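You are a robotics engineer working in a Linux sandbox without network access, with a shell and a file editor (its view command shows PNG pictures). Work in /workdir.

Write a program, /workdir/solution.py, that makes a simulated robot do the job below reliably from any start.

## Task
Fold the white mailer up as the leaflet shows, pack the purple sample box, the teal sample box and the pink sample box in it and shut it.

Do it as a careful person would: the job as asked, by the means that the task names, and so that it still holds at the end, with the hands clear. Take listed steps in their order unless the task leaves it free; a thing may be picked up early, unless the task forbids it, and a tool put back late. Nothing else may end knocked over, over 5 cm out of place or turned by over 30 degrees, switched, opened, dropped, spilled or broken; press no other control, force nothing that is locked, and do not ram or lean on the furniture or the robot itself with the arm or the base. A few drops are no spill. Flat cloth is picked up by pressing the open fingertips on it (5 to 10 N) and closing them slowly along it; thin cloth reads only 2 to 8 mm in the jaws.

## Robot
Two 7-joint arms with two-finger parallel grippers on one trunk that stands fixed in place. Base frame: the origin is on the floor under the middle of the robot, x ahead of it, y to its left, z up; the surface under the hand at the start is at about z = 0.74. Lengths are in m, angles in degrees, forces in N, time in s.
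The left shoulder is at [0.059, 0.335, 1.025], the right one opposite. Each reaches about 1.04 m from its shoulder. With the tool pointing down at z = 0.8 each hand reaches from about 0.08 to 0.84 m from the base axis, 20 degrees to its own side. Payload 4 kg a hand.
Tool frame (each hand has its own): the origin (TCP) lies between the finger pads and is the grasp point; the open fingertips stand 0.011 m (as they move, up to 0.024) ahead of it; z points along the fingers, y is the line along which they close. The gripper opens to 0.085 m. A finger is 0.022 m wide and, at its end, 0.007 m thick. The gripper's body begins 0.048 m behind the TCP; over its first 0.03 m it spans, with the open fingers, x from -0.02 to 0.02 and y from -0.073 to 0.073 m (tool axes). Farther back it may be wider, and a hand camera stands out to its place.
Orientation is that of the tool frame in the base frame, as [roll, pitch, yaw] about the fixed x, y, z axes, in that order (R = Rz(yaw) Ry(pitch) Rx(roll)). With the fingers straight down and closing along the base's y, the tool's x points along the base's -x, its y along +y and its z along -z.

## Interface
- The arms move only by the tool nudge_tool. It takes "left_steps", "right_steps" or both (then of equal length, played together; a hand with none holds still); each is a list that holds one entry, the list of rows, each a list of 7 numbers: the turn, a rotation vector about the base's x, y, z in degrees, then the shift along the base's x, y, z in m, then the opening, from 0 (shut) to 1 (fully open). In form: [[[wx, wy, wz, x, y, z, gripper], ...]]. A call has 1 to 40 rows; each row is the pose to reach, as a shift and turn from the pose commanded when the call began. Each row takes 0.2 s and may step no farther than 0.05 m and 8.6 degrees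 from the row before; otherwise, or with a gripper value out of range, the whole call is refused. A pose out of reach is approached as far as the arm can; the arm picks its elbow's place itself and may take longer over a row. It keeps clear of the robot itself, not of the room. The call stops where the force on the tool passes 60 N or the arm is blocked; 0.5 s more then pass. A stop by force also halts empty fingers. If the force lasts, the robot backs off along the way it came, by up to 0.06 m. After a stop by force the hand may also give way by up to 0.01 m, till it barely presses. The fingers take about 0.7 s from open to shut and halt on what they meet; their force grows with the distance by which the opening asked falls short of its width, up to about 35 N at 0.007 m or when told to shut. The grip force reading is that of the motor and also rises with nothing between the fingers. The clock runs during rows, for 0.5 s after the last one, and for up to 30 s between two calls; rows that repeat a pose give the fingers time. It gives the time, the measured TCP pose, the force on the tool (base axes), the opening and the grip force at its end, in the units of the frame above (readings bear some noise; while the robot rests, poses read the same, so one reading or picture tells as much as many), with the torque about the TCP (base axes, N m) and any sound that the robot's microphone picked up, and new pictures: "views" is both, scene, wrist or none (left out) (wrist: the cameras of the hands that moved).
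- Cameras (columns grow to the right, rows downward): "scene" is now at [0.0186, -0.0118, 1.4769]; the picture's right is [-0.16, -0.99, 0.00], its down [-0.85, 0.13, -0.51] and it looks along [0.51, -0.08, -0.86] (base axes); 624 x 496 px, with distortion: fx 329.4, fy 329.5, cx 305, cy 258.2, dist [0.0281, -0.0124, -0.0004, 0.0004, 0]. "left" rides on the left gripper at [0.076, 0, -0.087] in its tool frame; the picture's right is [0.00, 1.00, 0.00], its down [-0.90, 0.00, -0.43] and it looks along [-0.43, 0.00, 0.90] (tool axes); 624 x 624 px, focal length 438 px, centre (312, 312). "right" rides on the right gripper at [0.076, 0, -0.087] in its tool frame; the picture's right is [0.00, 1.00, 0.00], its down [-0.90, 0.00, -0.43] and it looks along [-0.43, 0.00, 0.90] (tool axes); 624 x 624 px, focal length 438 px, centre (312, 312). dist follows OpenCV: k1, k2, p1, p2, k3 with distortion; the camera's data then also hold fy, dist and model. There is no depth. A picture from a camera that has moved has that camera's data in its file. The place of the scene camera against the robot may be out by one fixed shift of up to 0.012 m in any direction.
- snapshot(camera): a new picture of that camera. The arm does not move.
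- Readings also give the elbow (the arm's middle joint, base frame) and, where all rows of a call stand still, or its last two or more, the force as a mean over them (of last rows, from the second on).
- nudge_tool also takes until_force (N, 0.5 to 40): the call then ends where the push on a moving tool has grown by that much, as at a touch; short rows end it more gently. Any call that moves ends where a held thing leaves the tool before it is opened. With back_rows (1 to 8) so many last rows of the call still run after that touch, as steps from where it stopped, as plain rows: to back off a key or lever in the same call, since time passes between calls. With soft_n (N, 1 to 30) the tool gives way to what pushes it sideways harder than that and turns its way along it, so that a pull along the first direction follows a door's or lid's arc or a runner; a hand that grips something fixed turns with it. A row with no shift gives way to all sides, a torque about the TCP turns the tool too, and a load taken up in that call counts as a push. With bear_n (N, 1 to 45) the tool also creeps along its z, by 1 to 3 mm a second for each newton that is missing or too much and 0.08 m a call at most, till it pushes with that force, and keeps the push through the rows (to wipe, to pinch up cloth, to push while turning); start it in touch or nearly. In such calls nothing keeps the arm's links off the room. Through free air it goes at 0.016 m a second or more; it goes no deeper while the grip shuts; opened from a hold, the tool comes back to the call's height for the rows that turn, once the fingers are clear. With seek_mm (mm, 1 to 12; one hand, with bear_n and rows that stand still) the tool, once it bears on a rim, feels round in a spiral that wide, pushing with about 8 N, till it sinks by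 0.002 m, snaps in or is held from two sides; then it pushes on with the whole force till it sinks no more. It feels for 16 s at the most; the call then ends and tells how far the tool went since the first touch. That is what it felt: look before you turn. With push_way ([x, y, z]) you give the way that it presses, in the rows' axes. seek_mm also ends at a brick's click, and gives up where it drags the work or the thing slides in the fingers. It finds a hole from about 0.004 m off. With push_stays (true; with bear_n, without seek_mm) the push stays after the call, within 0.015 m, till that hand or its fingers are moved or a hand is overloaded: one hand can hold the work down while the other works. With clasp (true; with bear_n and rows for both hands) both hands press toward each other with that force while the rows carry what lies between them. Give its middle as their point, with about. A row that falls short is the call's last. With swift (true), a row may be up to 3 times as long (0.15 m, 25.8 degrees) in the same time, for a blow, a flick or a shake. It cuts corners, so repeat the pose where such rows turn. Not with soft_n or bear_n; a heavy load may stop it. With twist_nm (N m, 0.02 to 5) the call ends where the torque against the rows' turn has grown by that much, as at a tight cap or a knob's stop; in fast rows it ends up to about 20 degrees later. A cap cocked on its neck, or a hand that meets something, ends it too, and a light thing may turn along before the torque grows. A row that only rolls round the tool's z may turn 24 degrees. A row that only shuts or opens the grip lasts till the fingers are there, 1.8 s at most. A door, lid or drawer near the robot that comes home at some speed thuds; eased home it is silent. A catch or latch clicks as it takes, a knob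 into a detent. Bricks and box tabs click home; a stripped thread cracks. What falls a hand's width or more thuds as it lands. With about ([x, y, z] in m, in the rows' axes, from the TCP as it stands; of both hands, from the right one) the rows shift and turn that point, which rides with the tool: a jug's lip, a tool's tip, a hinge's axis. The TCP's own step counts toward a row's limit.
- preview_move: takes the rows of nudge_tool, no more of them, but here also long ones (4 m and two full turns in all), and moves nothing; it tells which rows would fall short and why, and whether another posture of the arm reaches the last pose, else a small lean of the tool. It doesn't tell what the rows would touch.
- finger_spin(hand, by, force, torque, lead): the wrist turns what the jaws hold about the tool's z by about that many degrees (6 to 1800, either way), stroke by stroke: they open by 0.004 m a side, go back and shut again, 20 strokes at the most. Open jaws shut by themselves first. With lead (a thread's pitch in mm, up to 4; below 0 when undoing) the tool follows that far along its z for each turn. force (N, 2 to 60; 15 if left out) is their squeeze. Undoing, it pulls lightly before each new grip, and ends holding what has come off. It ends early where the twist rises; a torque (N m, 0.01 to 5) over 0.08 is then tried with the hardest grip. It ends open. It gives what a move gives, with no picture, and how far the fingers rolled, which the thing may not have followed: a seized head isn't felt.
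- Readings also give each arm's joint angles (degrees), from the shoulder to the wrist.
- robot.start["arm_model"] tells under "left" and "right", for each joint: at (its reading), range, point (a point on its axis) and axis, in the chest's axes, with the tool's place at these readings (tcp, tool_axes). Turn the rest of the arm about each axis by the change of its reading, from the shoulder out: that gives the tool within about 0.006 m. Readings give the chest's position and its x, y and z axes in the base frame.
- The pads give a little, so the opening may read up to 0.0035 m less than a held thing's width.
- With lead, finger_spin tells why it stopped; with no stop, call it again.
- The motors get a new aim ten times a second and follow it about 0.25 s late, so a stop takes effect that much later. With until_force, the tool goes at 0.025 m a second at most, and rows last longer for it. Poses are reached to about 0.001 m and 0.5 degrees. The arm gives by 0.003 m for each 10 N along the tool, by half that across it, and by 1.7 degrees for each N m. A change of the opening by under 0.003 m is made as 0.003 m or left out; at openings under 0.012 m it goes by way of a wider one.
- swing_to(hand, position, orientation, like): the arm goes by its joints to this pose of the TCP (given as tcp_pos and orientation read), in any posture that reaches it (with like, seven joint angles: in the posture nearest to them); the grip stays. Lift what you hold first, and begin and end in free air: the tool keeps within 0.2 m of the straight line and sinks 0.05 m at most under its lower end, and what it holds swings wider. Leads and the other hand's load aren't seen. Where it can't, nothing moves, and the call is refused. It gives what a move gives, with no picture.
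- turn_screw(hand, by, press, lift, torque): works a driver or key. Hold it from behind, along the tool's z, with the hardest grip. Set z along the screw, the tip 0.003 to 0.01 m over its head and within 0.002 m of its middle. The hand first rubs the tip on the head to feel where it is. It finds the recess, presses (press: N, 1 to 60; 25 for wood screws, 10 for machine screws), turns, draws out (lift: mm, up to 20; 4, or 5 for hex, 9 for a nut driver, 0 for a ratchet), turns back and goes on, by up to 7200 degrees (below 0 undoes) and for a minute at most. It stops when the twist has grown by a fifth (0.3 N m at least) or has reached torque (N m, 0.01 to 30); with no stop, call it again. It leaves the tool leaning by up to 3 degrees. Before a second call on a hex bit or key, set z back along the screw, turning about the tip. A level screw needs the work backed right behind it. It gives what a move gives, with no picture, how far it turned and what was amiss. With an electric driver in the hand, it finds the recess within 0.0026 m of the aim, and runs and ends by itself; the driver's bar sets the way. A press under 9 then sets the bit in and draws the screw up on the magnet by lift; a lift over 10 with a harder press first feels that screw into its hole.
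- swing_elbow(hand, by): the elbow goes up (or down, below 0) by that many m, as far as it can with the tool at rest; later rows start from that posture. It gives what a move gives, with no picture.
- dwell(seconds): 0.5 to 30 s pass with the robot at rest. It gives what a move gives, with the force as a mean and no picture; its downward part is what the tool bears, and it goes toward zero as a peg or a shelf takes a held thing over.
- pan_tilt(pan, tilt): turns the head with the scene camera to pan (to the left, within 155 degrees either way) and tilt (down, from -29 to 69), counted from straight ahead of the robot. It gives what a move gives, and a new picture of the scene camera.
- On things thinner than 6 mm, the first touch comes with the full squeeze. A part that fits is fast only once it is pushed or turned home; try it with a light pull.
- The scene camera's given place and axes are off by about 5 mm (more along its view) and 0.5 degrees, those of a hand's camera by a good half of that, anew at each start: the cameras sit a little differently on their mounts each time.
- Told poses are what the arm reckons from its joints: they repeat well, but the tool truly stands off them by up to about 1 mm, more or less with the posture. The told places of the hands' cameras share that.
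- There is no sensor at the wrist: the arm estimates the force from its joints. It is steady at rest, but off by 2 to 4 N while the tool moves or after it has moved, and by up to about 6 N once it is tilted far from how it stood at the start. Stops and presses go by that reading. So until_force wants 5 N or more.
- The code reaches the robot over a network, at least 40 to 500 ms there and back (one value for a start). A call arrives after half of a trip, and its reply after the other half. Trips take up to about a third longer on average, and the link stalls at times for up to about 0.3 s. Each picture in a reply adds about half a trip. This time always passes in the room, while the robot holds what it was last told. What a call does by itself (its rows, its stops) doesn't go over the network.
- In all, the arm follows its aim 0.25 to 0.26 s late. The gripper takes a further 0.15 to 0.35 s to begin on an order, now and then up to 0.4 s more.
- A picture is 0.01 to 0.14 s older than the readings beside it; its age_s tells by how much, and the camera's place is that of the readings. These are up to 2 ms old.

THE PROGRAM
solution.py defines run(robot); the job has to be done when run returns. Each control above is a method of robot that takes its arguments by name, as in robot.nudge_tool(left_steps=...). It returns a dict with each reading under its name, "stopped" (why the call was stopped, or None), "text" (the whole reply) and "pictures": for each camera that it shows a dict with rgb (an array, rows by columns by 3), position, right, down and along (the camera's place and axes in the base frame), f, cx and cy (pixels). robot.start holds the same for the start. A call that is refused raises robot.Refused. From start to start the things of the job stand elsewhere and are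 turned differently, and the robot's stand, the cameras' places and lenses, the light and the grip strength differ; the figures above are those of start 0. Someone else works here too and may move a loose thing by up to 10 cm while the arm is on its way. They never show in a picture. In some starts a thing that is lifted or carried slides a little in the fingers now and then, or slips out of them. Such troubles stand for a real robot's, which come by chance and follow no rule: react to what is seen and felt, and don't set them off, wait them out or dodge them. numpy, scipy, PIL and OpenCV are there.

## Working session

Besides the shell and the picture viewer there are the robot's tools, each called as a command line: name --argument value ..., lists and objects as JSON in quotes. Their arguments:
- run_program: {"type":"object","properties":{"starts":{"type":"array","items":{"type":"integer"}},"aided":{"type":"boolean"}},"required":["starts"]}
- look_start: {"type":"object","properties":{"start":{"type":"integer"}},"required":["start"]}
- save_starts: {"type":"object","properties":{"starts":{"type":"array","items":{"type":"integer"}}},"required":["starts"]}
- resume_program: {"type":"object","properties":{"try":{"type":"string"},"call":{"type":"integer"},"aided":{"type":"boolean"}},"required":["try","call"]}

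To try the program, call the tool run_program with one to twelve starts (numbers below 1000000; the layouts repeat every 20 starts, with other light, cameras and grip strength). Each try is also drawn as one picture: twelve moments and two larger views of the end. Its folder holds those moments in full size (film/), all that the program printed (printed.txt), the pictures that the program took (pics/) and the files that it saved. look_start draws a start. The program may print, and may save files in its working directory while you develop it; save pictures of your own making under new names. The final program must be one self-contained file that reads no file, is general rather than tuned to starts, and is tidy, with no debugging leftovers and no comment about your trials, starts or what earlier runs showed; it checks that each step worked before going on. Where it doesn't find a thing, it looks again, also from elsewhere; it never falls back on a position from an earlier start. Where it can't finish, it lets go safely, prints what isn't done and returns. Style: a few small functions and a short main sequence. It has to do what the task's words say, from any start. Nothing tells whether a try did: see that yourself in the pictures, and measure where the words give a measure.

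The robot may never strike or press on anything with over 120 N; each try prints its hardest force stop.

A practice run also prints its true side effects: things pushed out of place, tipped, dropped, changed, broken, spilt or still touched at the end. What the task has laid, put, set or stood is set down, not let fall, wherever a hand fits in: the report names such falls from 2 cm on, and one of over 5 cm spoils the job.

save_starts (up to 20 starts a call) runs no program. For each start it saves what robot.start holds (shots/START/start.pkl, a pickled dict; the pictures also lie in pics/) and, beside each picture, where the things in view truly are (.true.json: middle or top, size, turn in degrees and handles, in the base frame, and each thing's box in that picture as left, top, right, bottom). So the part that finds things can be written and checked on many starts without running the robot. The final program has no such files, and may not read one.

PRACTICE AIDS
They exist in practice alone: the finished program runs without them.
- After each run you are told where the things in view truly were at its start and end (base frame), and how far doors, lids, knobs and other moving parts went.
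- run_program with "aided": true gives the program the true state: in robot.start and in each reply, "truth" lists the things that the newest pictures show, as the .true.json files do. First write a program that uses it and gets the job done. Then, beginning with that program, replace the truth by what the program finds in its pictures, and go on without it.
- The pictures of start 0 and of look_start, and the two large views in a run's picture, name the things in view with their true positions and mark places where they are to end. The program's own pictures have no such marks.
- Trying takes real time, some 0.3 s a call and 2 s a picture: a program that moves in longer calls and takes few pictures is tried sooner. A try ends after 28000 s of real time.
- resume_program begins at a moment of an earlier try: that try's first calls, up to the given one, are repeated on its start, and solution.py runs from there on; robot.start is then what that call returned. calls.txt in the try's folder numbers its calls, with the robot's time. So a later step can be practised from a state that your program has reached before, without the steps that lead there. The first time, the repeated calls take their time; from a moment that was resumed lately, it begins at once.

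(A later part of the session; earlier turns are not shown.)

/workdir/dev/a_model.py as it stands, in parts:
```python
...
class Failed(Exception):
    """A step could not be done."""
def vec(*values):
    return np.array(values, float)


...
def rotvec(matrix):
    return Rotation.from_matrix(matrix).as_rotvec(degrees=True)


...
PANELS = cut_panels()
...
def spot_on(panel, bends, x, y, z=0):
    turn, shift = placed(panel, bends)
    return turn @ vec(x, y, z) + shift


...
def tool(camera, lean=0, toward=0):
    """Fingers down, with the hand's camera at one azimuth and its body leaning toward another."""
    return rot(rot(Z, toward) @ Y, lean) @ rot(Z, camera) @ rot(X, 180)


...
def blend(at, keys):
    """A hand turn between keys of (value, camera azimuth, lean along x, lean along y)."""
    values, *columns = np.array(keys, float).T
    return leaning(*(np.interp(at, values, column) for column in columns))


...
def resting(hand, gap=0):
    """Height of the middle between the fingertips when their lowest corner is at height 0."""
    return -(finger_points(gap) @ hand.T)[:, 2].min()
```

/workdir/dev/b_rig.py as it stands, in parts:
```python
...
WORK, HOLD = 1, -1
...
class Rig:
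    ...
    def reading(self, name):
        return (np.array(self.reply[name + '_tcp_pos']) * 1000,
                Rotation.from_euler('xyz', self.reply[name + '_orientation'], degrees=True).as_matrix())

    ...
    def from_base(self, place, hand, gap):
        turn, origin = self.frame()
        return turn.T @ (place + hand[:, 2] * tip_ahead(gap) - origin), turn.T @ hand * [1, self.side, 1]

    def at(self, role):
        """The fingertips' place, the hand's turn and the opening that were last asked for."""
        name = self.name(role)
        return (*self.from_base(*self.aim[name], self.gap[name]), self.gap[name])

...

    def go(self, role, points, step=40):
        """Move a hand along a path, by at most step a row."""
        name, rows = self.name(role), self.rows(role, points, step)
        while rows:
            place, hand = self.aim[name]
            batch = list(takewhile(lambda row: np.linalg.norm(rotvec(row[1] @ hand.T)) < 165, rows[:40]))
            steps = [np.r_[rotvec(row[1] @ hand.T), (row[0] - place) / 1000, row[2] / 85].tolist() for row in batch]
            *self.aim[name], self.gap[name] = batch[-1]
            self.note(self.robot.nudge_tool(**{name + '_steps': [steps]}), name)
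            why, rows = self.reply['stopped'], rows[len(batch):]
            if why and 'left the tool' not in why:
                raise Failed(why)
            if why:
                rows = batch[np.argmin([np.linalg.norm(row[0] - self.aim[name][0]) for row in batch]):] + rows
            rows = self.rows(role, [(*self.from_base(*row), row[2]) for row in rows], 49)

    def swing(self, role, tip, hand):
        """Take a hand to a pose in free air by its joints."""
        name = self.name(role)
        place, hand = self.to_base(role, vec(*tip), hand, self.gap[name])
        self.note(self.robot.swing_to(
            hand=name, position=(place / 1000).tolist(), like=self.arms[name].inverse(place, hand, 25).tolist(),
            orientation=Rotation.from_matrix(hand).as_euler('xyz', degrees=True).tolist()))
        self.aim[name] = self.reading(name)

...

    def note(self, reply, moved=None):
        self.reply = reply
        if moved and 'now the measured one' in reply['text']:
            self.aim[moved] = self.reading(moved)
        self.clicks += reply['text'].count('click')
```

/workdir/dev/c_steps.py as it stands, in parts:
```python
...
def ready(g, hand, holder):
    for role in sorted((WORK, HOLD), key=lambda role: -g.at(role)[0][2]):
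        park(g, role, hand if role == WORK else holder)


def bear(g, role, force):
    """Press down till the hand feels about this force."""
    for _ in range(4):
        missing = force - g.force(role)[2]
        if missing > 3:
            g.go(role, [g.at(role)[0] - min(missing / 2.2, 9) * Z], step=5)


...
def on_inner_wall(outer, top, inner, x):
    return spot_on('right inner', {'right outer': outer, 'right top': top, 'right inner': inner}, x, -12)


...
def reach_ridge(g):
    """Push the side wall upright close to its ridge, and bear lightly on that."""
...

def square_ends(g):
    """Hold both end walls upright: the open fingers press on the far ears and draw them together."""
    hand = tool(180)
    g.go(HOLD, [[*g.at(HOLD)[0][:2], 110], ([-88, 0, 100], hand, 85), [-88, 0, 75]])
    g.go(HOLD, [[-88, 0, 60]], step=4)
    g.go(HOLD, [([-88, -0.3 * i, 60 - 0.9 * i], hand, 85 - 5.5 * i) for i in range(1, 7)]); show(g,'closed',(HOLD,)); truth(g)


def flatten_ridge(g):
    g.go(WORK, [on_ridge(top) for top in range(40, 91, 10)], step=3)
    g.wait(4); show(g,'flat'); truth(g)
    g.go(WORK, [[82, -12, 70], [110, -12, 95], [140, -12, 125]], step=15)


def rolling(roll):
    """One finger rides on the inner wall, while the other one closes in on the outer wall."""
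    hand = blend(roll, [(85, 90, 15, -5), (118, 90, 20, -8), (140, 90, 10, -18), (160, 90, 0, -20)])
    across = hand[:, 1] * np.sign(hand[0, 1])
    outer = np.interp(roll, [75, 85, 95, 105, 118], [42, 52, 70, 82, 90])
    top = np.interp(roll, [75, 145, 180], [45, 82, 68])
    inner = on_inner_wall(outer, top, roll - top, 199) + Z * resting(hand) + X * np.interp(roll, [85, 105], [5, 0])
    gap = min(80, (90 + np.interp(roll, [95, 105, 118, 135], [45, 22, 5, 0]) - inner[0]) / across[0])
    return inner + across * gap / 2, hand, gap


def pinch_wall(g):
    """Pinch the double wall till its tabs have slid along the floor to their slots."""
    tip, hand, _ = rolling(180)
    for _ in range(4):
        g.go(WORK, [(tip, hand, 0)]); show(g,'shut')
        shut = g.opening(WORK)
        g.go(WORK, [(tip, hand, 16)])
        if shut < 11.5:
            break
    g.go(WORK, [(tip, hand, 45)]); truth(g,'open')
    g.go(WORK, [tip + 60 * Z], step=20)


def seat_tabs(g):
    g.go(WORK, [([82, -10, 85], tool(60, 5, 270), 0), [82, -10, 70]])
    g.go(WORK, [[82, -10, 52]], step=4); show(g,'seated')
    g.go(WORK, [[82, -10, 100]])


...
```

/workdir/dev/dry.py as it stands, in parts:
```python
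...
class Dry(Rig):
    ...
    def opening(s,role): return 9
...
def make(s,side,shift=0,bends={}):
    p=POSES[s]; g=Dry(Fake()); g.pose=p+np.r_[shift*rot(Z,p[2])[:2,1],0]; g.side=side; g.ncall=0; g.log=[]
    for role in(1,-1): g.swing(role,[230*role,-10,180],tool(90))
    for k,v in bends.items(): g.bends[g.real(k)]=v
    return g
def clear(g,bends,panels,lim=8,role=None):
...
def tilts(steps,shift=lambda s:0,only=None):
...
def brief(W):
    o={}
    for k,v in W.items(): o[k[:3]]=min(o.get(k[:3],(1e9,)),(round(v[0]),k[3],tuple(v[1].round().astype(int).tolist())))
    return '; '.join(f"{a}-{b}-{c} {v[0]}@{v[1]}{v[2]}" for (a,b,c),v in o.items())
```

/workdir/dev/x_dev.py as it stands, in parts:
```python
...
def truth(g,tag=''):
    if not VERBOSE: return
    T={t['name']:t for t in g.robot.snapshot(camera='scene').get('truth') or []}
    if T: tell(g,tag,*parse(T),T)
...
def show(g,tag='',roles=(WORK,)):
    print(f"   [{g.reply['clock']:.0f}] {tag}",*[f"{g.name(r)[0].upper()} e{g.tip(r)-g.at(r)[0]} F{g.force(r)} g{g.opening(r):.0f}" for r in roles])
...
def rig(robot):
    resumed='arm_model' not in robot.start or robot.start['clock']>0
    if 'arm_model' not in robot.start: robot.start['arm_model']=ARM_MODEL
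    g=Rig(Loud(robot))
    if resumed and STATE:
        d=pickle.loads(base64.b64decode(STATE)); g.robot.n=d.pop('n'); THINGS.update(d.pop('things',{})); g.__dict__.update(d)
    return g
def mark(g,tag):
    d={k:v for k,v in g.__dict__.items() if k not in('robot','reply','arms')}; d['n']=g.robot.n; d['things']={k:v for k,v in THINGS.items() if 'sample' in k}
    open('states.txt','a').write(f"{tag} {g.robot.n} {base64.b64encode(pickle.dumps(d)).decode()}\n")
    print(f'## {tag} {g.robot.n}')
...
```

```bash
cd /workdir; python3 - <<'EOF'
import re
p='dev/b_rig.py'; s=open(p).read()
old=s[s.index("    def go(self"):s.index("    def swing(self")]
new='''    def go(self, role, points, step=40):
        """Move a hand along a path, by at most step a row."""
        name, rows = self.name(role), self.rows(role, points, step)
        while rows:
            place, hand = self.aim[name]
            batch = list(takewhile(lambda row: np.linalg.norm(rotvec(row[1] @ hand.T)) < 165, rows[:40]))
            steps = [np.r_[rotvec(row[1] @ hand.T), (row[0] - place) / 1000, row[2] / 85].tolist() for row in batch]
            *self.aim[name], self.gap[name] = batch[-1]
            other = self.at(-role)
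            self.note(self.robot.nudge_tool(**{name + '_steps': [steps]}))
            why, rows = self.reply['stopped'], rows[len(batch):]
            if why and 'left the tool' not in why:
                raise Failed(why)
            if why:
                rows = batch[np.argmin([np.linalg.norm(row[0] - self.aim[name][0]) for row in batch]):] + rows
                if np.linalg.norm(other[0] - self.at(-role)[0]) > 1:
                    self.go(-role, [other])
            rows = self.rows(role, [(*self.from_base(*row), row[2]) for row in rows], 49)

'''
s=s.replace(old,new)
old=s[s.index("    def note(self"):]
new='''    def note(self, reply):
        self.reply = reply
        if 'now the measured one' in reply['text']:
            self.aim = {name: self.reading(name) for name in self.aim}
        self.clicks += reply['text'].count('click')
'''
s=s.replace(old,new); open(p,'w').write(s)
EOF
cat > dev/t1.py <<'EOF'
VERBOSE=True
def run(robot):
    g=rig(robot)
    hand = tool(180)
    g.go(HOLD, [[*g.at(HOLD)[0][:2], 110], ([-88, 0, 100], hand, 85), [-88, 0, 75]])
    g.go(HOLD, [[-88, 0, 58]], step=4); bear(g,HOLD,18); show(g,'down',(HOLD,)); truth(g)
    z=g.at(HOLD)[0][2]
    g.go(HOLD, [([-88, 0, z - min(i,6)], hand, 85 - 5 * i) for i in range(1, 9)]); show(g,'closed',(HOLD,)); truth(g)
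    g.go(HOLD, [([-88, 0, z-5], hand, 51)]); show(g,'backed',(HOLD,)); truth(g); mark(g,'squared')
    flatten_ridge(g); truth(g,'creased'); mark(g,'creased'); show(g,'',(HOLD,))
    tip, hand, gap = rolling(72)
    g.go(WORK, [(tip + vec(10, 0, 40), hand, gap)] + [rolling(roll) for roll in range(72, 181, 3)]); show(g,'180',(WORK,HOLD)); truth(g); mark(g,'rolled')
    pinch_wall(g); show(g,'',(HOLD,)); seat_tabs(g); truth(g)
EOF
dev/res 055_start0 ridge; dev/mk dev/t1.py
```

```text
ridge 215
```

resume_program --try "055_start0" --call 215 --aided true

```text
start 0: the program ran to its end; ended at 761 s after 34 calls; force stops 0; side effects: mailer left front ear is still touched; mailer left dust is still touched; mailer left back ear is still touched; picture: runs/056_start0/film.png
truly, at the start (base frame, m): white mailer middle [0.348, -0.003, 0.741], turned -114.0 degrees; purple sample box middle [0.557, 0.227, 0.748], turned -35.0 degrees; white mailer inside top [0.352, -0.005, 0.743], turned -114.0 degrees; teal sample box middle [0.587, 0.12, 0.748], turned 122.0 degrees; pink sample box middle [0.464, -0.257, 0.748], turned -82.0 degrees; white mailer right lid wing middle [0.466, -0.167, 0.741], turned to 0.0 degrees (shut 90.0, open 0.0); white mailer left inner wall middle [0.426, 0.169, 0.741], turned to 0.0 degrees (shut 90.0, open 0.0); white mailer tuck flap middle [0.583, -0.109, 0.741], turned to -0.0 degrees (shut 90.0, open 0.0); white mailer lid middle [0.507, -0.075, 0.741], turned to -0.0 degrees (shut 90.0, open 0.0); white mailer left wall top middle [0.412, 0.138, 0.741], turned to 0.0 degrees (shut 90.0, open 0.0); white mailer right back ear middle [0.382, -0.139, 0.741], turned to 0.0 degrees (shut 90.0, open 0.0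); white mailer left back ear middle [0.472, 0.061, 0.741], turned to 0.0 degrees (shut 90.0, open 0.0); white mailer left outer wall middle [0.398, 0.106, 0.741], turned to -0.0 degrees (shut 90.0, open 0.0); white mailer back wall middle [0.429, -0.04, 0.741], turned to -0.0 degrees (shut 90.0, open 0.0); white mailer left lid wing middle [0.549, 0.016, 0.741], turned to 0.0 degrees (shut 90.0, open 0.0); white mailer left front ear middle [0.314, 0.132, 0.741], turned to -0.0 degrees (shut 90.0, open 0.0)
truly, at the end (base frame, m): white mailer middle [0.359, -0.02, 0.741], turned -109.0 degrees; purple sample box middle [0.557, 0.227, 0.748], turned -35.0 degrees; white mailer inside top [0.363, -0.021, 0.743], turned -109.0 degrees; pink sample box middle [0.464, -0.257, 0.748], turned -82.0 degrees; white mailer left back ear middle [0.421, 0.055, 0.773], turned to 77.5 degrees (shut 90.0, open 0.0); white mailer left front ear middle [0.359, 0.073, 0.771], turned to 84.0 degrees (shut 90.0, open 0.0); white mailer right inner wall middle [0.325, -0.119, 0.813], turned to 70.3 degrees (shut 90.0, open 0.0); white mailer left outer wall middle [0.398, 0.094, 0.742], turned to 0.7 degrees (shut 90.0, open 0.0); white mailer left lid wing middle [0.455, 0.053, 0.859], turned to -1.3 degrees (shut 90.0, open 0.0); white mailer right lid wing middle [0.39, -0.136, 0.859], turned to -1.3 degrees (shut 90.0, open 0.0); white mailer right wall top middle [0.317, -0.143, 0.792], turned to 27.4 degrees (shut 90.0, open 0.0); white mailer left wall top middle [0.41, 0.127, 0.742], turned to -0.3 degrees (shut 90.0, open 0.0); white mailer right back ear middle [0.362, -0.113, 0.773], turned to 83.7 degrees (shut 90.0, open 0.0); white mailer right outer wall middle [0.324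, -0.123, 0.765], turned to 48.9 degrees (shut 90.0, open 0.0); white mailer lid middle [0.422, -0.041, 0.859], turned to -3.7 degrees (shut 90.0, open 0.0); white mailer back wall middle [0.414, -0.039, 0.773], turned to 86.9 degrees (shut 90.0, open 0.0)
truly, parts that move: white mailer right lid wing turns from 90 (shut) to 0 (open) degrees: 0 at the start, -1.3 to 0.2 on the way, -1.3 at the end; white mailer left inner wall turns from 90 (shut) to 0 (open) degrees: 0 at the start, 0 to 0.3 on the way, 0.3 at the end; white mailer tuck flap turns from 90 (shut) to 0 (open) degrees: -0 at the start, -0 to 1 on the way, 1 at the end; white mailer lid turns from 90 (shut) to 0 (open) degrees: -0 at the start, -4.6 to 1.2 on the way, -3.7 at the end; white mailer left wall top turns from 90 (shut) to 0 (open) degrees: 0 at the start, -0.3 to 0 on the way, -0.3 at the end; white mailer right back ear turns from 90 (shut) to 0 (open) degrees: 0 at the start, 0 to 100.3 on the way, 83.7 at the end; white mailer left back ear turns from 90 (shut) to 0 (open) degrees: 0 at the start, 0 to 86.7 on the way, 77.5 at the end; white mailer left outer wall turns from 90 (shut) to 0 (open) degrees: -0 at the start, -0 to 0.8 on the way, 0.7 at the end
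   [707] down L e[0.8 2.  8.4] F[-2.4 -1.4 16. ] g88
  T  [ 361.   -16.3 -108.8]  back=80 front=85 RBE=96 RFE=106 RI=67 RO=91 RT=21
   ! 221 nudge_tool stopped in row 8 (left hand): LEFT; RESET
   [718] closed L e[1.8 3.1 5.4] F[ 1.4  0.  13.9] g48
  T  [ 361.3  -15.7 -109.1]  back=91 RBE=90 RFE=90 RI=63 RT=27
   [720] backed L e[0.6 2.  2.7] F[-1.8  0.9 10.5] g54
  T  [ 361.3  -15.7 -109.1]  back=88 LFE=88
## squared 226
   [728] flat R e[ 0.6  0.8 14.2] F[ 8.8  0.1 37.5] g0
  T  [ 361.7  -15.7 -109.1]  RFE=92 RI=38 RT=98
  T creased [ 361.6  -15.6 -109.1]  lid=-5 RO=52 RT=57
## creased 231
   [730]  L e[0.4 1.6 2.6] F[-2.   1.2  9.5] g54
   [742] 180 R e[-17.4   1.7  14.7] F[-13.2   1.   34.9] g45 L e[0.5 2.  2.2] F[-2.2  1.1  9.2] g54
  T  [ 361.6  -15.5 -108.8]  front=92 RFE=113 RI=121 RO=89 RT=1
## rolled 234
   ! 235 nudge_tool stopped in row 1 (right hand): LEFT; RESET
   [746] shut R e[ 3.8 -0.2 -0.8] F[ 2.6  2.6 -1. ] g9
  T open [ 359.6  -19.5 -108.8]  LBE=78 LFE=83 RFE=89 RI=99 RT=52
   [751]  L e[0.5 1.4 2.5] F[-1.5 -0.4  9.8] g54
   ! 243 nudge_tool stopped in row 2 (right hand): LEFT; RESET
   [757] seated R e[-4.2  0.2 14.6] F[ 1.3 -0.2 39.6] g0
   ! 246 nudge_tool stopped in row 2 (right hand): LEFT; RESET
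  T  [ 359.3  -19.7 -109.1]  RBE=84 RI=70 RO=49 RT=27
```

```bash
cd /workdir; ls runs/056_start0 runs/056_start0/film runs/056_start0/pics | head -50; tail -36 runs/056_start0/calls.txt | cut -c1-150
```

```text
runs/056_start0:
calls.txt
film
film.png
pics
printed.txt
solution.py
states.txt

runs/056_start0/film:
00_670s.png
01_705s.png
02_708s.png
03_718s.png
04_720s.png
05_728s.png
06_728s.png
07_731s.png
08_743s.png
09_750s.png
10_761s.png
11_761s.png

runs/056_start0/pics:
264_scene.json
264_scene.png
268_scene.json
268_scene.png
270_scene.json
270_scene.png
273_scene.json
273_scene.png
275_scene.json
275_scene.png
278_scene.json
278_scene.png
284_scene.json
284_scene.png
293_scene.json
293_scene.png
214 699.0 s nudge_tool
215 701.1 s nudge_tool
216 703.7 s nudge_tool
217 705.4 s nudge_tool
218 706.4 s nudge_tool
219 707.3 s nudge_tool
220 707.6 s snapshot
221 715.7 s nudge_tool
222 716.6 s nudge_tool
223 717.6 s nudge_tool
224 717.8 s snapshot
225 720.2 s nudge_tool
226 720.5 s snapshot
227 723.0 s nudge_tool
228 727.8 s dwell
229 728.0 s snapshot
230 730.4 s nudge_tool
231 730.6 s snapshot
232 739.5 s nudge_tool
233 742.3 s nudge_tool
234 742.6 s snapshot
235 744.3 s nudge_tool
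236 745.3 s nudge_tool
237 746.3 s nudge_tool
238 747.6 s nudge_tool
239 749.3 s nudge_tool
240 749.6 s snapshot
241 751.0 s nudge_tool
242 753.0 s nudge_tool
243 754.2 s nudge_tool
244 755.2 s nudge_tool
245 756.9 s nudge_tool
246 758.5 s nudge_tool
247 759.4 s nudge_tool
248 760.4 s nudge_tool
249 760.6 s snapshot
```

```bash
cd /workdir; python3 - <<'EOF'
import cv2,numpy as np,glob
f=cv2.imread('runs/056_start0/film/08_743s.png'); print(f.shape)
ims=[cv2.imread(f'runs/056_start0/pics/{n}_scene.png') for n in (270,275,278,284)]
ims=[cv2.resize(i[170:370,170:430],None,fx=2.6,fy=2.6,interpolation=cv2.INTER_CUBIC) for i in ims]
cv2.imwrite('tmp/v.png',np.vstack([np.hstack(ims[:2]),np.hstack(ims[2:])]))
a=[cv2.imread(f'runs/056_start0/film/{n}.png') for n in ('04_720s','07_731s','08_743s','09_750s')]
cv2.imwrite('tmp/w.png',np.vstack([np.hstack(a[:2]),np.hstack(a[2:])]))
EOF
```

```text
(400, 640, 3)
```

View /workdir/tmp/v.png

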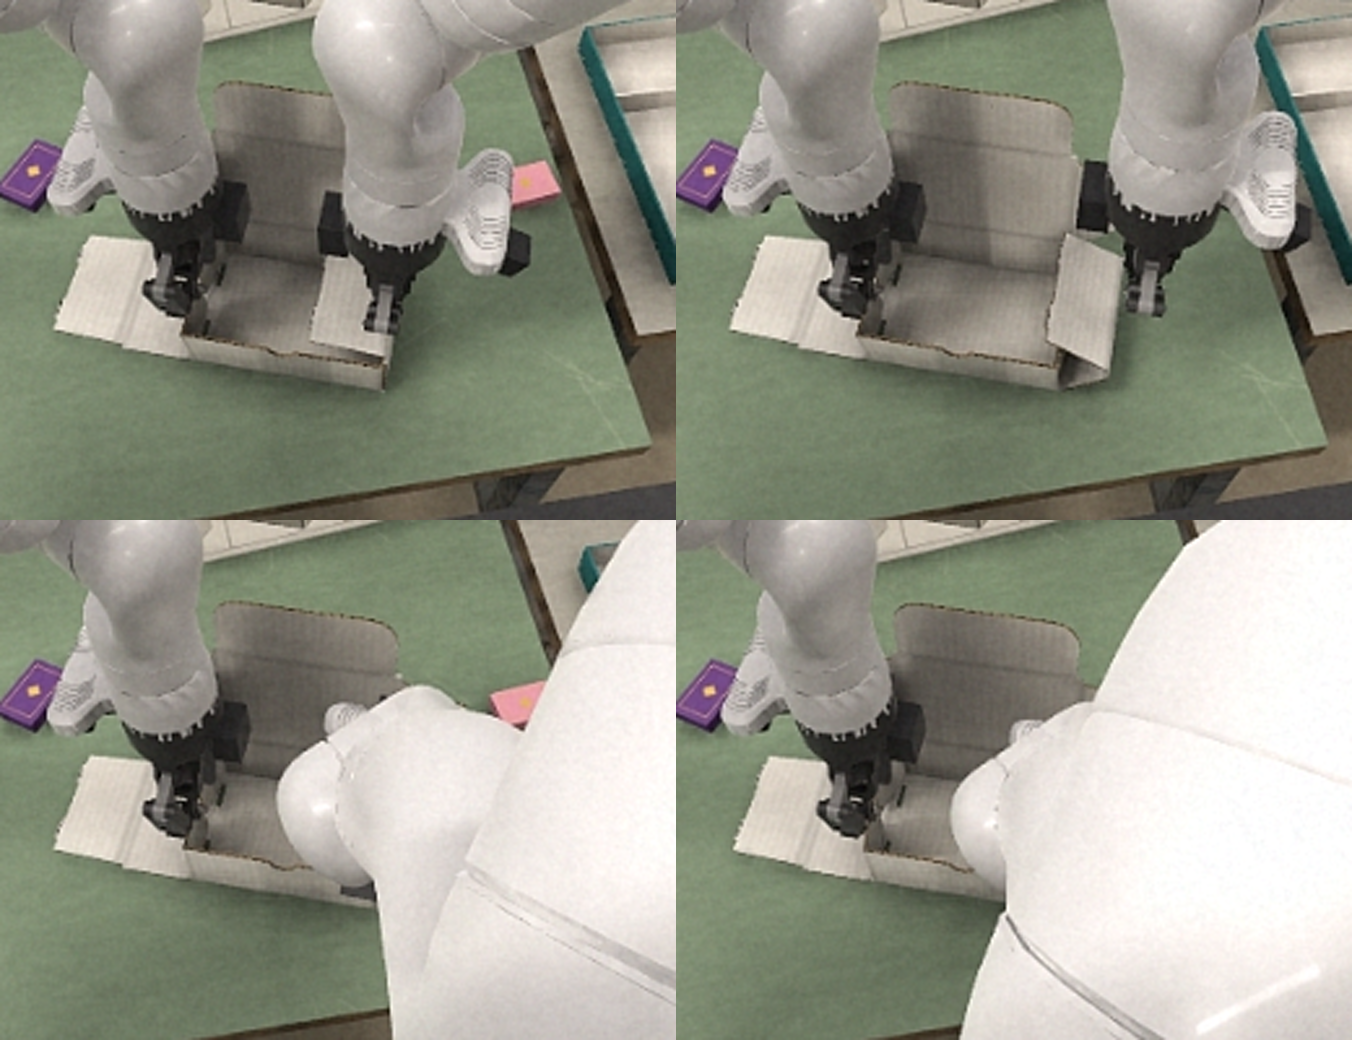

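```bash
cd /workdir; python3 - <<'EOF'
p='dev/c_steps.py'; s=open(p).read()
old=s[s.index("def square_ends"):s.index("def flatten_ridge")]
new='''def square_ends(g):
    """Hold both end walls just short of upright: the open fingers press on the far ears and draw them together."""
    hand = tool(180)
    ready(g, tool(0), hand)
    g.go(HOLD, [([-88, 0, 130], hand, 85), [-88, 0, 75]])
    g.go(HOLD, [[-88, 0, 59]], step=4)
    bear(g, HOLD, 16); show(g,'down',(HOLD,)); truth(g)
    tip = g.at(HOLD)[0]
    g.go(HOLD, [(tip - min(row, 6) * Z, hand, 85 - 5 * row) for row in range(1, 9)]); show(g,'closed',(HOLD,)); truth(g)
    g.go(HOLD, [(tip - 5 * Z, hand, g.opening(HOLD) + 6)]); show(g,'backed',(HOLD,)); truth(g)


'''
s=s.replace(old,new)
old=s[s.index("def rolling"):s.index("def pinch_wall")]
new='''def rolling(roll):
    """One finger rides on the inner wall, while the other one keeps the outer wall upright."""
    hand = blend(roll, [(95, 90, 15, -8), (118, 90, 13, -11), (140, 90, 7, -18), (160, 90, 0, -20)])
    across = hand[:, 1] * np.sign(hand[0, 1])
    top = np.interp(roll, [95, 145, 180], [57, 82, 68])
    inner = on_inner_wall(90, top, roll - top, 199) + Z * resting(hand)
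    gap = (vec(90, inner[1], 64) - inner) @ across
    return inner + across * gap / 2, hand, gap


def stand_side(g):
    """Take the side wall between the open fingers, and stand it up with the outer one."""
    tip, hand, gap = rolling(88)
    wide = tip - hand[:, 1] * np.sign(hand[0, 1]) * (80 - gap) / 2
    g.go(WORK, [(wide + vec(62, 0, 50), hand, 80), wide + vec(55, 0, -8)])
    g.go(WORK, [wide + vec(25, 0, -4), wide, (tip, hand, gap)], step=8)


'''
s=s.replace(old,new); open(p,'w').write(s)
EOF
cat > dev/t1.py <<'EOF'
VERBOSE=True
def run(robot):
    g=rig(robot)
    square_ends(g); mark(g,'squared'); reach_ridge(g); truth(g)
    flatten_ridge(g); truth(g,'creased'); mark(g,'creased'); show(g,'',(HOLD,))
    stand_side(g); show(g,'stood'); truth(g)
    g.go(WORK, [rolling(roll) for roll in range(91, 136, 3)]); show(g,'135',(WORK,HOLD)); truth(g)
    g.go(WORK, [rolling(roll) for roll in range(138, 181, 3)]); show(g,'180',(WORK,HOLD)); truth(g); mark(g,'rolled')
    pinch_wall(g); show(g,'',(HOLD,)); seat_tabs(g); truth(g)
EOF
dev/res 053_start0 raise_side1; dev/mk dev/t1.py
dev/py <<'EOF'
from dry import *
for r in (88,95,110,135,150,165,180):
    t,h,gp=rolling(r); a=h[:,1]*np.sign(h[0,1]); print(r,t.round(),round(gp),(t-a*gp/2).round(),(t+a*gp/2).round())
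def f(g):
    stand_side(g); g.go(WORK, [rolling(roll) for roll in range(91, 181, 3)])
g=make(0,1); f(g)
B=dict.fromkeys(PANELS,0); B.update(front=88,back=88); B.update({k:90 for k in PANELS if 'ear' in k})
print(brief(clear(g,B,['lid','right wing','tuck','front','back'])))
tilts([('roll R',1,f,{}),('roll L',-1,f,{})])
EOF
```

```text
raise_side1 206
88 [ 66. -12.  68.] 49 [ 42. -12.  75.] [ 89. -11.  62.]
95 [ 65. -12.  63.] 48 [ 42. -12.  70.] [ 88. -11.  57.]
110 [ 65. -12.  53.] 44 [ 43. -12.  59.] [ 86. -11.  48.]
135 [ 69. -12.  40.] 35 [ 52. -12.  42.] [ 86. -11.  37.]
150 [ 74. -12.  34.] 29 [ 60. -12.  35.] [ 88. -12.  34.]
165 [ 80. -12.  31.] 20 [ 70. -12.  31.] [ 90. -12.  31.]
180 [ 85. -12.  30.] 10 [ 80. -12.  30.] [ 90. -12.  30.]
W-camera-tuck -1@2(51, -12, 72); W-camera-lid 2@3(65, -12, 48); W-camera-right wing 8@3(65, -12, 48)
       roll R    roll L
  6       5nW         . [336. -92. -73.] 0
  7         .       6nW [333.  95. -98.] 0
  8       4nW         . [331. -73. -77.] 0
 12         .       3nW [410. 168. -69.] 0
 18         .       5nW [312.  56. -94.] 0
```

```bash
cd /workdir; python3 - <<'EOF'
p='dev/c_steps.py'; s=open(p).read()
s=s.replace("[(95, 90, 15, -8), (118, 90, 13, -11), (140, 90, 7, -18), (160, 90, 0, -20)]","[(95, 90, 15, -11), (118, 90, 13, -12), (140, 90, 7, -15), (160, 90, 0, -17)]")
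s=s.replace("inner = on_inner_wall(90, top, roll - top, 199) + Z * resting(hand)","inner = on_inner_wall(90, top, roll - top, 199) + vec(0, -8, resting(hand))")
open(p,'w').write(s)
EOF
dev/mk dev/t1.py
dev/py <<'EOF'
from dry import *
def f(g):
    stand_side(g); g.go(WORK, [rolling(roll) for roll in range(91, 181, 3)])
g=make(0,1); f(g)
B=dict.fromkeys(PANELS,0); B.update(front=88,back=88); B.update({k:90 for k in PANELS if 'ear' in k})
print(brief(clear(g,B,['lid','right wing','tuck','front','back'],12)))
tilts([('roll R',1,f,{}),('roll L',-1,f,{})])
EOF
```

```text
W-camera-tuck 2@2(51, -20, 73); W-camera-lid 7@3(65, -20, 49); W-camera-right wing 11@3(66, -20, 47); W-knuckle-front 7@3(84, -20, 30)
       roll R    roll L
  6       3nW         . [336. -92. -73.] 0
  7         .       5nW [333.  95. -98.] 0
  9         .       3nW [320.  41. -96.] 0
 12         .       5nW [410. 168. -69.] 0
 16         .       4nW [325.  30. -89.] 0
 18         .       6nW [312.  56. -94.] 0
```

resume_program --try "053_start0" --call 206 --aided true

```text
start 0: the program ran to its end; ended at 763 s after 46 calls; force stops 0; side effects: mailer left front ear is still touched; mailer right side is still touched; mailer right roll is still touched; mailer right inner is still touched; mailer front is still touched; picture: runs/057_start0/film.png
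truly, at the start (base frame, m): white mailer middle [0.348, -0.003, 0.741], turned -114.0 degrees; purple sample box middle [0.557, 0.227, 0.748], turned -35.0 degrees; white mailer inside top [0.352, -0.005, 0.743], turned -114.0 degrees; teal sample box middle [0.587, 0.12, 0.748], turned 122.0 degrees; pink sample box middle [0.464, -0.257, 0.748], turned -82.0 degrees; white mailer right lid wing middle [0.466, -0.167, 0.741], turned to 0.0 degrees (shut 90.0, open 0.0); white mailer left inner wall middle [0.426, 0.169, 0.741], turned to 0.0 degrees (shut 90.0, open 0.0); white mailer tuck flap middle [0.583, -0.109, 0.741], turned to -0.0 degrees (shut 90.0, open 0.0); white mailer lid middle [0.507, -0.075, 0.741], turned to -0.0 degrees (shut 90.0, open 0.0); white mailer left wall top middle [0.412, 0.138, 0.741], turned to 0.0 degrees (shut 90.0, open 0.0); white mailer right back ear middle [0.382, -0.139, 0.741], turned to 0.0 degrees (shut 90.0, open 0.0); white mailer left back ear middle [0.472, 0.061, 0.741], turned to 0.0 degrees (shut 90.0, open 0.0); white mailer left outer wall middle [0.398, 0.106, 0.741], turned to -0.0 degrees (shut 90.0, open 0.0); white mailer back wall middle [0.429, -0.04, 0.741], turned to -0.0 degrees (shut 90.0, open 0.0); white mailer left lid wing middle [0.549, 0.016, 0.741], turned to 0.0 degrees (shut 90.0, open 0.0); white mailer left front ear middle [0.314, 0.132, 0.741], turned to -0.0 degrees (shut 90.0, open 0.0)
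truly, at the end (base frame, m): white mailer middle [0.375, -0.059, 0.773], turned -129.0 degrees; purple sample box middle [0.557, 0.227, 0.748], turned -35.0 degrees; pink sample box middle [0.464, -0.257, 0.748], turned -82.0 degrees; white mailer right inner wall middle [0.339, -0.102, 0.869], turned to 107.7 degrees (shut 90.0, open 0.0); white mailer right wall top middle [0.32, -0.125, 0.872], turned to -3.4 degrees (shut 90.0, open 0.0); white mailer left front ear middle [0.399, 0.06, 0.771], turned to 51.6 degrees (shut 90.0, open 0.0); white mailer right front ear middle [0.29, -0.079, 0.842], turned to 79.8 degrees (shut 90.0, open 0.0); white mailer right outer wall middle [0.321, -0.124, 0.837], turned to 65.8 degrees (shut 90.0, open 0.0); white mailer right back ear middle [0.361, -0.138, 0.839], turned to 81.6 degrees (shut 90.0, open 0.0); white mailer left outer wall middle [0.447, 0.029, 0.741], turned to 21.3 degrees (shut 90.0, open 0.0); white mailer front wall middle [0.324, -0.005, 0.798], turned to 56.8 degrees (shut 90.0, open 0.0); white mailer left wall top middle [0.469, 0.056, 0.741], turned to 0.1 degrees (shut 90.0, open 0.0); white mailer left back ear middle [0.469, -0.009, 0.773], turned to 73.1 degrees (shut 90.0, open 0.0); white mailer right lid wing middle [0.409, -0.154, 0.916], turned to -1.1 degrees (shut 90.0, open 0.0); white mailer left inner wall middle [0.491, 0.083, 0.742], turned to 0.4 degrees (shut 90.0, open 0.0); white mailer back wall middle [0.431, -0.091, 0.802], turned to 75.7 degrees (shut 90.0, open 0.0)
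truly, parts that move: white mailer right lid wing turns from 90 (shut) to 0 (open) degrees: 0 at the start, -1.1 to 0.2 on the way, -1.1 at the end; white mailer left inner wall turns from 90 (shut) to 0 (open) degrees: 0 at the start, 0 to 0.4 on the way, 0.4 at the end; white mailer tuck flap turns from 90 (shut) to 0 (open) degrees: -0 at the start, -0 to 1 on the way, 0.8 at the end; white mailer lid turns from 90 (shut) to 0 (open) degrees: -0 at the start, -14.7 to 1.2 on the way, -14.5 at the end; white mailer left wall top turns from 90 (shut) to 0 (open) degrees: 0 at the start, -0.3 to 0.1 on the way, 0.1 at the end; white mailer right back ear turns from 90 (shut) to 0 (open) degrees: 0 at the start, 0 to 90.3 on the way, 81.6 at the end; white mailer left back ear turns from 90 (shut) to 0 (open) degrees: 0 at the start, 0 to 88.5 on the way, 73.1 at the end; white mailer left outer wall turns from 90 (shut) to 0 (open) degrees: -0 at the start, -0 to 21.4 on the way, 21.3 at the end
   [696] down L e[-0.1  2.7  7.8] F[-1.3 -1.6 13.6] g88
  T  [ 360.7  -15.9 -108.8]  back=80 front=86 lid=-6
   ! 216 nudge_tool stopped in row 8 (left hand): LEFT; RESET
   [706] closed L e[1.  5.6 9.2] F[ 0.2 -0.  23. ] g47
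  T  [ 360.7  -16.2 -108.8]  back=92 front=82 LW=-2 lid=-14 RBE=88
   [710] backed L e[1.2 3.  8.5] F[-1.  -1.3 21.2] g54
  T  [ 360.7  -16.2 -108.8]  LBE=87
## squared 220
   [716] ridge R e[0.4 0.4 2.8] F[3.8 1.4 6.7] g0
  T  [ 360.7  -16.3 -108.8]  RBE=90 RI=61 RO=90 RT=28
   [723] flat R e[ 3.5  0.4 16.7] F[15.2 -1.1 39.3] g0
  T  [ 361.3  -15.7 -108.8]  RI=32 RT=70
  T creased [ 361.4  -15.9 -108.8]  RO=52 RT=39
## creased 228
   [726]  L e[1.  2.7 8.4] F[-2.1 -0.3 20.5] g54
   [733] stood R e[ 0.3 -0.6  0.3] F[ 1.9 -1.  -1.3] g66
  T  [ 361.1  -15.5 -108.8]  RI=72 RO=82 RT=-0
   [737] 135 R e[1.4 1.4 5.7] F[ 3.3  3.8 12.6] g65 L e[1.2 2.8 8.3] F[-1.8  0.2 19.7] g54
  T  [ 361.4  -15.5 -108.8]  RI=98 RO=76
   [742] 180 R e[-6.6  2.8  6.3] F[-3.8  8.  11.3] g65 L e[1.4 0.5 6.5] F[ 0.2 -2.1 17.7] g55
  T  [ 361.1  -15.6 -109.1]  RFE=87 RI=102 RO=70 RT=13
## rolled 235
   [743] shut R e[-6.   2.5  6.3] F[-3.2  7.8 11.1] g65
   [745] shut R e[-5.9  2.6  6.3] F[-3.6  6.3 12.4] g65
   [748] shut R e[-5.7  2.5  6.1] F[-2.4  5.7 12. ] g65
   [750] shut R e[-5.5  2.3  6. ] F[-2.9  4.5 10.6] g65
  T open [ 360.8  -15.6 -109.2]  back=91 front=85 RBE=88
   [755]  L e[-1.7  1.3  3.8] F[-3.3 -0.3 11.3] g55
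   ! 247 nudge_tool stopped in row 6 (left hand): LEFT; RESET
   [762] seated R e[-0.8  0.8  0.9] F[-0.2 -0.4  2.4] g65
  T  [ 374.7  -58.7 -129.3] t21 back=75 front=57 LBE=73 LFE=52 LO=21 RBE=82 RFE=80 RI=108 RO=66 RT=-3
```

```bash
cd /workdir; python3 - <<'EOF'
p='dev/c_steps.py'; s=open(p).read()
old=s[s.index("def square_ends"):s.index("def flatten_ridge")]
new='''def square_ends(g):
    """Hold both end walls just short of upright.

    The open fingers press on the far ears, draw them together till they meet the floor, and ease off a little.
    """
    hand = tool(180)
    ready(g, tool(0), hand)
    g.go(HOLD, [([-88, 0, 130], hand, 85), [-88, 0, 75]])
    g.go(HOLD, [[-88, 0, 60]], step=4)
    bear(g, HOLD, 14); show(g,'down',(HOLD,)); truth(g)
    tip = g.at(HOLD)[0] - g.tip(HOLD)[1] * Y
    g.go(HOLD, [(tip - 0.8 * row * Z, hand, 85 - 5.5 * row) for row in range(1, 7)]); show(g,'closed',(HOLD,)); truth(g)
    middle = g.tip(HOLD)[1]
    g.go(HOLD, [(tip - 4 * Z, hand, 60)]); show(g,'backed',(HOLD,)); truth(g)
    g.go(HOLD, [tip - 4 * Z + (middle - g.tip(HOLD)[1]) * Y]); show(g,'centred',(HOLD,)); truth(g)


'''
s=s.replace(old,new)
old=s[s.index("def rolling"):s.index("def pinch_wall")]
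new='''def rolling(outer, inner, slack=0):
    """One finger rides on the inner wall and the other one backs the outer wall, with the walls at these slopes."""
    hand = blend(inner, [(114, 90, 15, -5), (165, 90, 22, -10), (205, 90, 14, -12), (230, 90, 7, -15), (250, 90, 0, -17)])
    across = hand[:, 1] * np.sign(hand[0, 1])
    top = np.interp(inner - outer, [75, 145, 180], [45, 82, 68])
    finger = on_inner_wall(outer, top, inner - outer - top, 199) + vec(0, -8, resting(hand))
    gap = min(80, (spot_on('right outer', {'right outer': outer}, 151, finger[1]) - finger) @ across + slack)
    return finger + across * gap / 2, hand, gap


def roll_over(g):
    """Stand the outer wall up before the inner one dips, or that would drag the ears along."""
    tip, hand, gap = rolling(42, 114, 40)
    g.go(WORK, [(tip + vec(15, 0, 40), hand, gap), tip + 5 * X, rolling(50, 140, 35), rolling(55, 160, 25), rolling(58, 170, 8)], step=12); show(g,'170'); truth(g)
    g.go(WORK, [rolling(outer, np.interp(outer, [58, 90], [170, 180])) for outer in range(58, 91, 4)]); show(g,'stood'); truth(g)
    g.go(WORK, [rolling(90, inner) for inner in range(183, 226, 3)]); show(g,'225',(WORK,HOLD)); truth(g)
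    g.go(WORK, [rolling(90, inner) for inner in range(228, 271, 3)]); show(g,'270',(WORK,HOLD)); truth(g)


'''
s=s.replace(old,new).replace("rolling(180)","rolling(90, 270)"); open(p,'w').write(s)
EOF
cat > dev/t1.py <<'EOF'
VERBOSE=True
def run(robot):
    g=rig(robot)
    square_ends(g); mark(g,'squared'); reach_ridge(g); truth(g)
    flatten_ridge(g); truth(g,'creased'); mark(g,'creased'); show(g,'',(HOLD,))
    roll_over(g); mark(g,'rolled')
    if g.opening(WORK)<30: pinch_wall(g); show(g,'',(HOLD,)); seat_tabs(g); truth(g)
EOF
dev/res 053_start0 raise_side1; dev/mk dev/t1.py
dev/py <<'EOF'
from dry import *
for r in ((42,114,40),(50,140,35),(55,160,25),(58,170,8),(58,170),(74,175),(90,180),(90,200),(90,230),(90,270)):
    t,h,gp=rolling(*r); a=h[:,1]*np.sign(h[0,1]); print(r,t.round(),round(gp),(t-a*gp/2).round(),(t+a*gp/2).round())
g=make(0,1); roll_over(g)
B=dict.fromkeys(PANELS,0); B.update(front=88,back=88); B.update({k:90 for k in PANELS if 'ear' in k})
print(brief(clear(g,B,['lid','right wing','tuck','front','back'],12)))
tilts([('roll R',1,roll_over,{}),('roll L',-1,roll_over,{})])
EOF
```

```text
raise_side1 206
(42, 114, 40) [153. -20.  82.] 68 [120. -20.  91.] [186. -19.  74.]
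(50, 140, 35) [134. -19.  75.] 78 [ 97. -20.  88.] [171. -18.  63.]
(55, 160, 25) [118. -19.  66.] 74 [ 84. -20.  79.] [152. -18.  52.]
(58, 170, 8) [105. -19.  64.] 57 [ 78. -20.  74.] [131. -18.  54.]
(58, 170) [101. -19.  65.] 49 [ 78. -20.  74.] [124. -18.  56.]
(74, 175) [ 83. -19.  68.] 49 [ 60. -20.  77.] [106. -18.  60.]
(90, 180) [ 65. -19.  67.] 49 [ 42. -20.  75.] [ 88. -19.  59.]
(90, 200) [ 64. -19.  54.] 44 [ 43. -20.  59.] [ 85. -19.  48.]
(90, 230) [ 70. -20.  37.] 32 [ 54. -20.  39.] [ 86. -19.  35.]
(90, 270) [ 85. -20.  30.] 9 [ 80. -20.  30.] [ 90. -20.  30.]
W-camera-tuck 6@3(64, -19, 57); W-camera-lid 8@3(65, -19, 49); W-camera-right wing 12@3(66, -20, 46); W-knuckle-front 7@4(84, -20, 30)
       roll R    roll L
  0       8nW         . [ 348.   -3. -114.] 0
  4         .       3nW [350. -37. -66.] 0
  6       3nW         . [336. -92. -73.] 0
  7         .       5nW [333.  95. -98.] 0
  9       3nW       4nW [320.  41. -96.] 0
 12         .       7nW [410. 168. -69.] 0
 16         .       6nW [325.  30. -89.] 0
 17         .       3nW [375.  71. -85.] 0
 18         .       7nW [312.  56. -94.] 0
```

```bash
cd /workdir; sed -i 's/199) + vec(0, -8, resting(hand))/199) + vec(0, -8, 11 * hand[2, 0])/' dev/c_steps.py; dev/mk dev/t1.py
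dev/py <<'EOF'
from dry import *
for r in ((58,170),(90,180),(90,270)):
    t,h,gp=rolling(*r); a=h[:,1]*np.sign(h[0,1]); print(r,t.round(),round(gp),(t-a*gp/2).round(),(t+a*gp/2).round())
EOF
```

```text
(58, 170) [100. -19.  63.] 48 [ 78. -20.  71.] [123. -18.  54.]
(90, 180) [ 64. -19.  65.] 48 [ 42. -20.  72.] [ 87. -19.  57.]
(90, 270) [ 85. -20.  30.] 9 [ 80. -20.  30.] [ 90. -20.  30.]
```

resume_program --try "053_start0" --call 206 --aided true

```text
start 0: the program ran to its end; ended at 755 s after 40 calls; force stops 0; side effects: mailer left front ear is still touched; mailer left back ear is still touched; mailer left dust is still touched; picture: runs/058_start0/film.png
truly, at the start (base frame, m): white mailer middle [0.348, -0.003, 0.741], turned -114.0 degrees; purple sample box middle [0.557, 0.227, 0.748], turned -35.0 degrees; white mailer inside top [0.352, -0.005, 0.743], turned -114.0 degrees; teal sample box middle [0.587, 0.12, 0.748], turned 122.0 degrees; pink sample box middle [0.464, -0.257, 0.748], turned -82.0 degrees; white mailer right lid wing middle [0.466, -0.167, 0.741], turned to 0.0 degrees (shut 90.0, open 0.0); white mailer left inner wall middle [0.426, 0.169, 0.741], turned to 0.0 degrees (shut 90.0, open 0.0); white mailer tuck flap middle [0.583, -0.109, 0.741], turned to -0.0 degrees (shut 90.0, open 0.0); white mailer lid middle [0.507, -0.075, 0.741], turned to -0.0 degrees (shut 90.0, open 0.0); white mailer left wall top middle [0.412, 0.138, 0.741], turned to 0.0 degrees (shut 90.0, open 0.0); white mailer right back ear middle [0.382, -0.139, 0.741], turned to 0.0 degrees (shut 90.0, open 0.0); white mailer left back ear middle [0.472, 0.061, 0.741], turned to 0.0 degrees (shut 90.0, open 0.0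); white mailer left outer wall middle [0.398, 0.106, 0.741], turned to -0.0 degrees (shut 90.0, open 0.0); white mailer back wall middle [0.429, -0.04, 0.741], turned to -0.0 degrees (shut 90.0, open 0.0); white mailer left lid wing middle [0.549, 0.016, 0.741], turned to 0.0 degrees (shut 90.0, open 0.0); white mailer left front ear middle [0.314, 0.132, 0.741], turned to -0.0 degrees (shut 90.0, open 0.0)
truly, at the end (base frame, m): white mailer middle [0.362, -0.016, 0.741], turned -109.0 degrees; purple sample box middle [0.557, 0.227, 0.748], turned -35.0 degrees; white mailer inside top [0.365, -0.017, 0.743], turned -109.0 degrees; pink sample box middle [0.464, -0.257, 0.748], turned -82.0 degrees; white mailer left front ear middle [0.36, 0.073, 0.771], turned to 92.1 degrees (shut 90.0, open 0.0); white mailer left back ear middle [0.418, 0.056, 0.771], turned to 87.4 degrees (shut 90.0, open 0.0); white mailer right inner wall middle [0.327, -0.119, 0.809], turned to 61.9 degrees (shut 90.0, open 0.0); white mailer right lid wing middle [0.387, -0.131, 0.859], turned to 0.2 degrees (shut 90.0, open 0.0); white mailer left lid wing middle [0.452, 0.059, 0.859], turned to -1.3 degrees (shut 90.0, open 0.0); white mailer left outer wall middle [0.4, 0.098, 0.742], turned to 0.1 degrees (shut 90.0, open 0.0); white mailer right wall top middle [0.318, -0.143, 0.789], turned to 40.2 degrees (shut 90.0, open 0.0); white mailer left wall top middle [0.412, 0.131, 0.742], turned to -0.3 degrees (shut 90.0, open 0.0); white mailer right back ear middle [0.363, -0.107, 0.771], turned to 87.4 degrees (shut 90.0, open 0.0); white mailer right outer wall middle [0.326, -0.121, 0.764], turned to 44.1 degrees (shut 90.0, open 0.0); white mailer front wall middle [0.309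, 0.002, 0.773], turned to 91.7 degrees (shut 90.0, open 0.0); white mailer lid middle [0.42, -0.036, 0.859], turned to -7.9 degrees (shut 90.0, open 0.0)
truly, parts that move: white mailer right lid wing turns from 90 (shut) to 0 (open) degrees: 0 at the start, 0 to 0.2 on the way, 0.2 at the end; white mailer left inner wall turns from 90 (shut) to 0 (open) degrees: 0 at the start, 0 to 0.3 on the way, 0.3 at the end; white mailer tuck flap turns from 90 (shut) to 0 (open) degrees: -0 at the start, -0 to 1 on the way, 1 at the end; white mailer lid turns from 90 (shut) to 0 (open) degrees: -0 at the start, -10.3 to 1.2 on the way, -7.9 at the end; white mailer left wall top turns from 90 (shut) to 0 (open) degrees: 0 at the start, -0.3 to 0 on the way, -0.3 at the end; white mailer right back ear turns from 90 (shut) to 0 (open) degrees: 0 at the start, 0 to 91.1 on the way, 87.4 at the end; white mailer left back ear turns from 90 (shut) to 0 (open) degrees: 0 at the start, 0 to 87.5 on the way, 87.4 at the end; white mailer left outer wall turns from 90 (shut) to 0 (open) degrees: -0 at the start, -0 to 0.1 on the way, 0.1 at the end
   [696] down L e[0.2 2.8 6.2] F[-0.9 -0.4 12.8] g88
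  T  [ 360.7  -15.9 -108.8]  back=79 front=85 lid=-4
   [705] closed L e[0.8 1.3 9. ] F[ 0.2 -2.1 18.4] g52
  T  [ 360.7  -15.9 -108.8]  back=92 front=92 lid=-10
   [707] backed L e[0.9 2.8 8.2] F[-1.1 -0.5 17. ] g61
  T  [ 360.7  -15.9 -108.8]  back=90 LBE=87 lid=-7
   [708] centred L e[1. 3. 8.] F[ 0.2  0.6 15.4] g61
  T  [ 360.7  -15.9 -108.8]  
## squared 221
   [714] ridge R e[0.3 0.3 2.9] F[5.2 1.5 4.1] g0
  T  [ 360.7  -16.  -108.8]  back=91 RBE=90 RI=61 RO=90 RT=28
   [722] flat R e[ 3.8  0.6 16.5] F[15.  -1.  41.7] g0
  T  [ 361.3  -15.7 -108.8]  RI=31 RT=72
  T creased [ 361.4  -15.7 -108.8]  RO=51 RT=40
## creased 229
   [724]  L e[0.5 2.5 7.8] F[-0.7 -0.2 15.3] g61
   [731] 170 R e[0.5 0.4 0.8] F[ 1.8  1.  -2. ] g56
  T  [ 361.3  -15.7 -108.8]  LFE=92 RBE=88 RI=46 RO=68 RT=62
   [734] stood R e[1.4 0.3 0.4] F[2.8 2.  0. ] g48
  T  [ 361.4  -15.5 -108.8]  RBE=90 RI=38 RO=90 RT=50
   [738] 225 R e[2.4 0.2 1.3] F[3.7 4.2 4. ] g36 L e[0.3 2.4 7.8] F[-0.6 -0.1 15.2] g61
  T  [ 361.1  -15.4 -109.2]  RI=68 RT=67
   [742] 270 R e[-0.4  0.2 -0.1] F[-1.9  3.1 -1. ] g9 L e[0.5 2.2 7.7] F[-0.4 -0.4 15.4] g61
  T  [ 361.1  -15.4 -109.1]  RI=111 RT=69
## rolled 237
   [744] shut R e[-0.2  0.5  0.1] F[-2.7  3.2 -1. ] g9
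  T open [ 361.3  -15.6 -109.1]  RI=96 RO=88 RT=60
   [749]  L e[0.7 2.4 7.6] F[-0.  -0.2 15.1] g61
   [753] seated R e[-0.2 -0.1 14.9] F[ 8.  -0.1 37. ] g0
  T  [ 361.7  -15.7 -108.8]  RBE=87 RI=62 RO=44 RT=40
```

```bash
cd /workdir; python3 - <<'EOF'
p='dev/c_steps.py'; s=open(p).read()
old=s[s.index("    middle = g.tip(HOLD)[1]"):s.index("def flatten_ridge")]
new='''    g.go(HOLD, [(g.tip(HOLD) * [0, 0, 1] + vec(-88, -1, -2), hand, 60)]); show(g,'backed',(HOLD,)); truth(g)


'''
s=s.replace(old,new); open(p,'w').write(s)
EOF
dev/mk dev/t1.py
```

```text
(no output)
```

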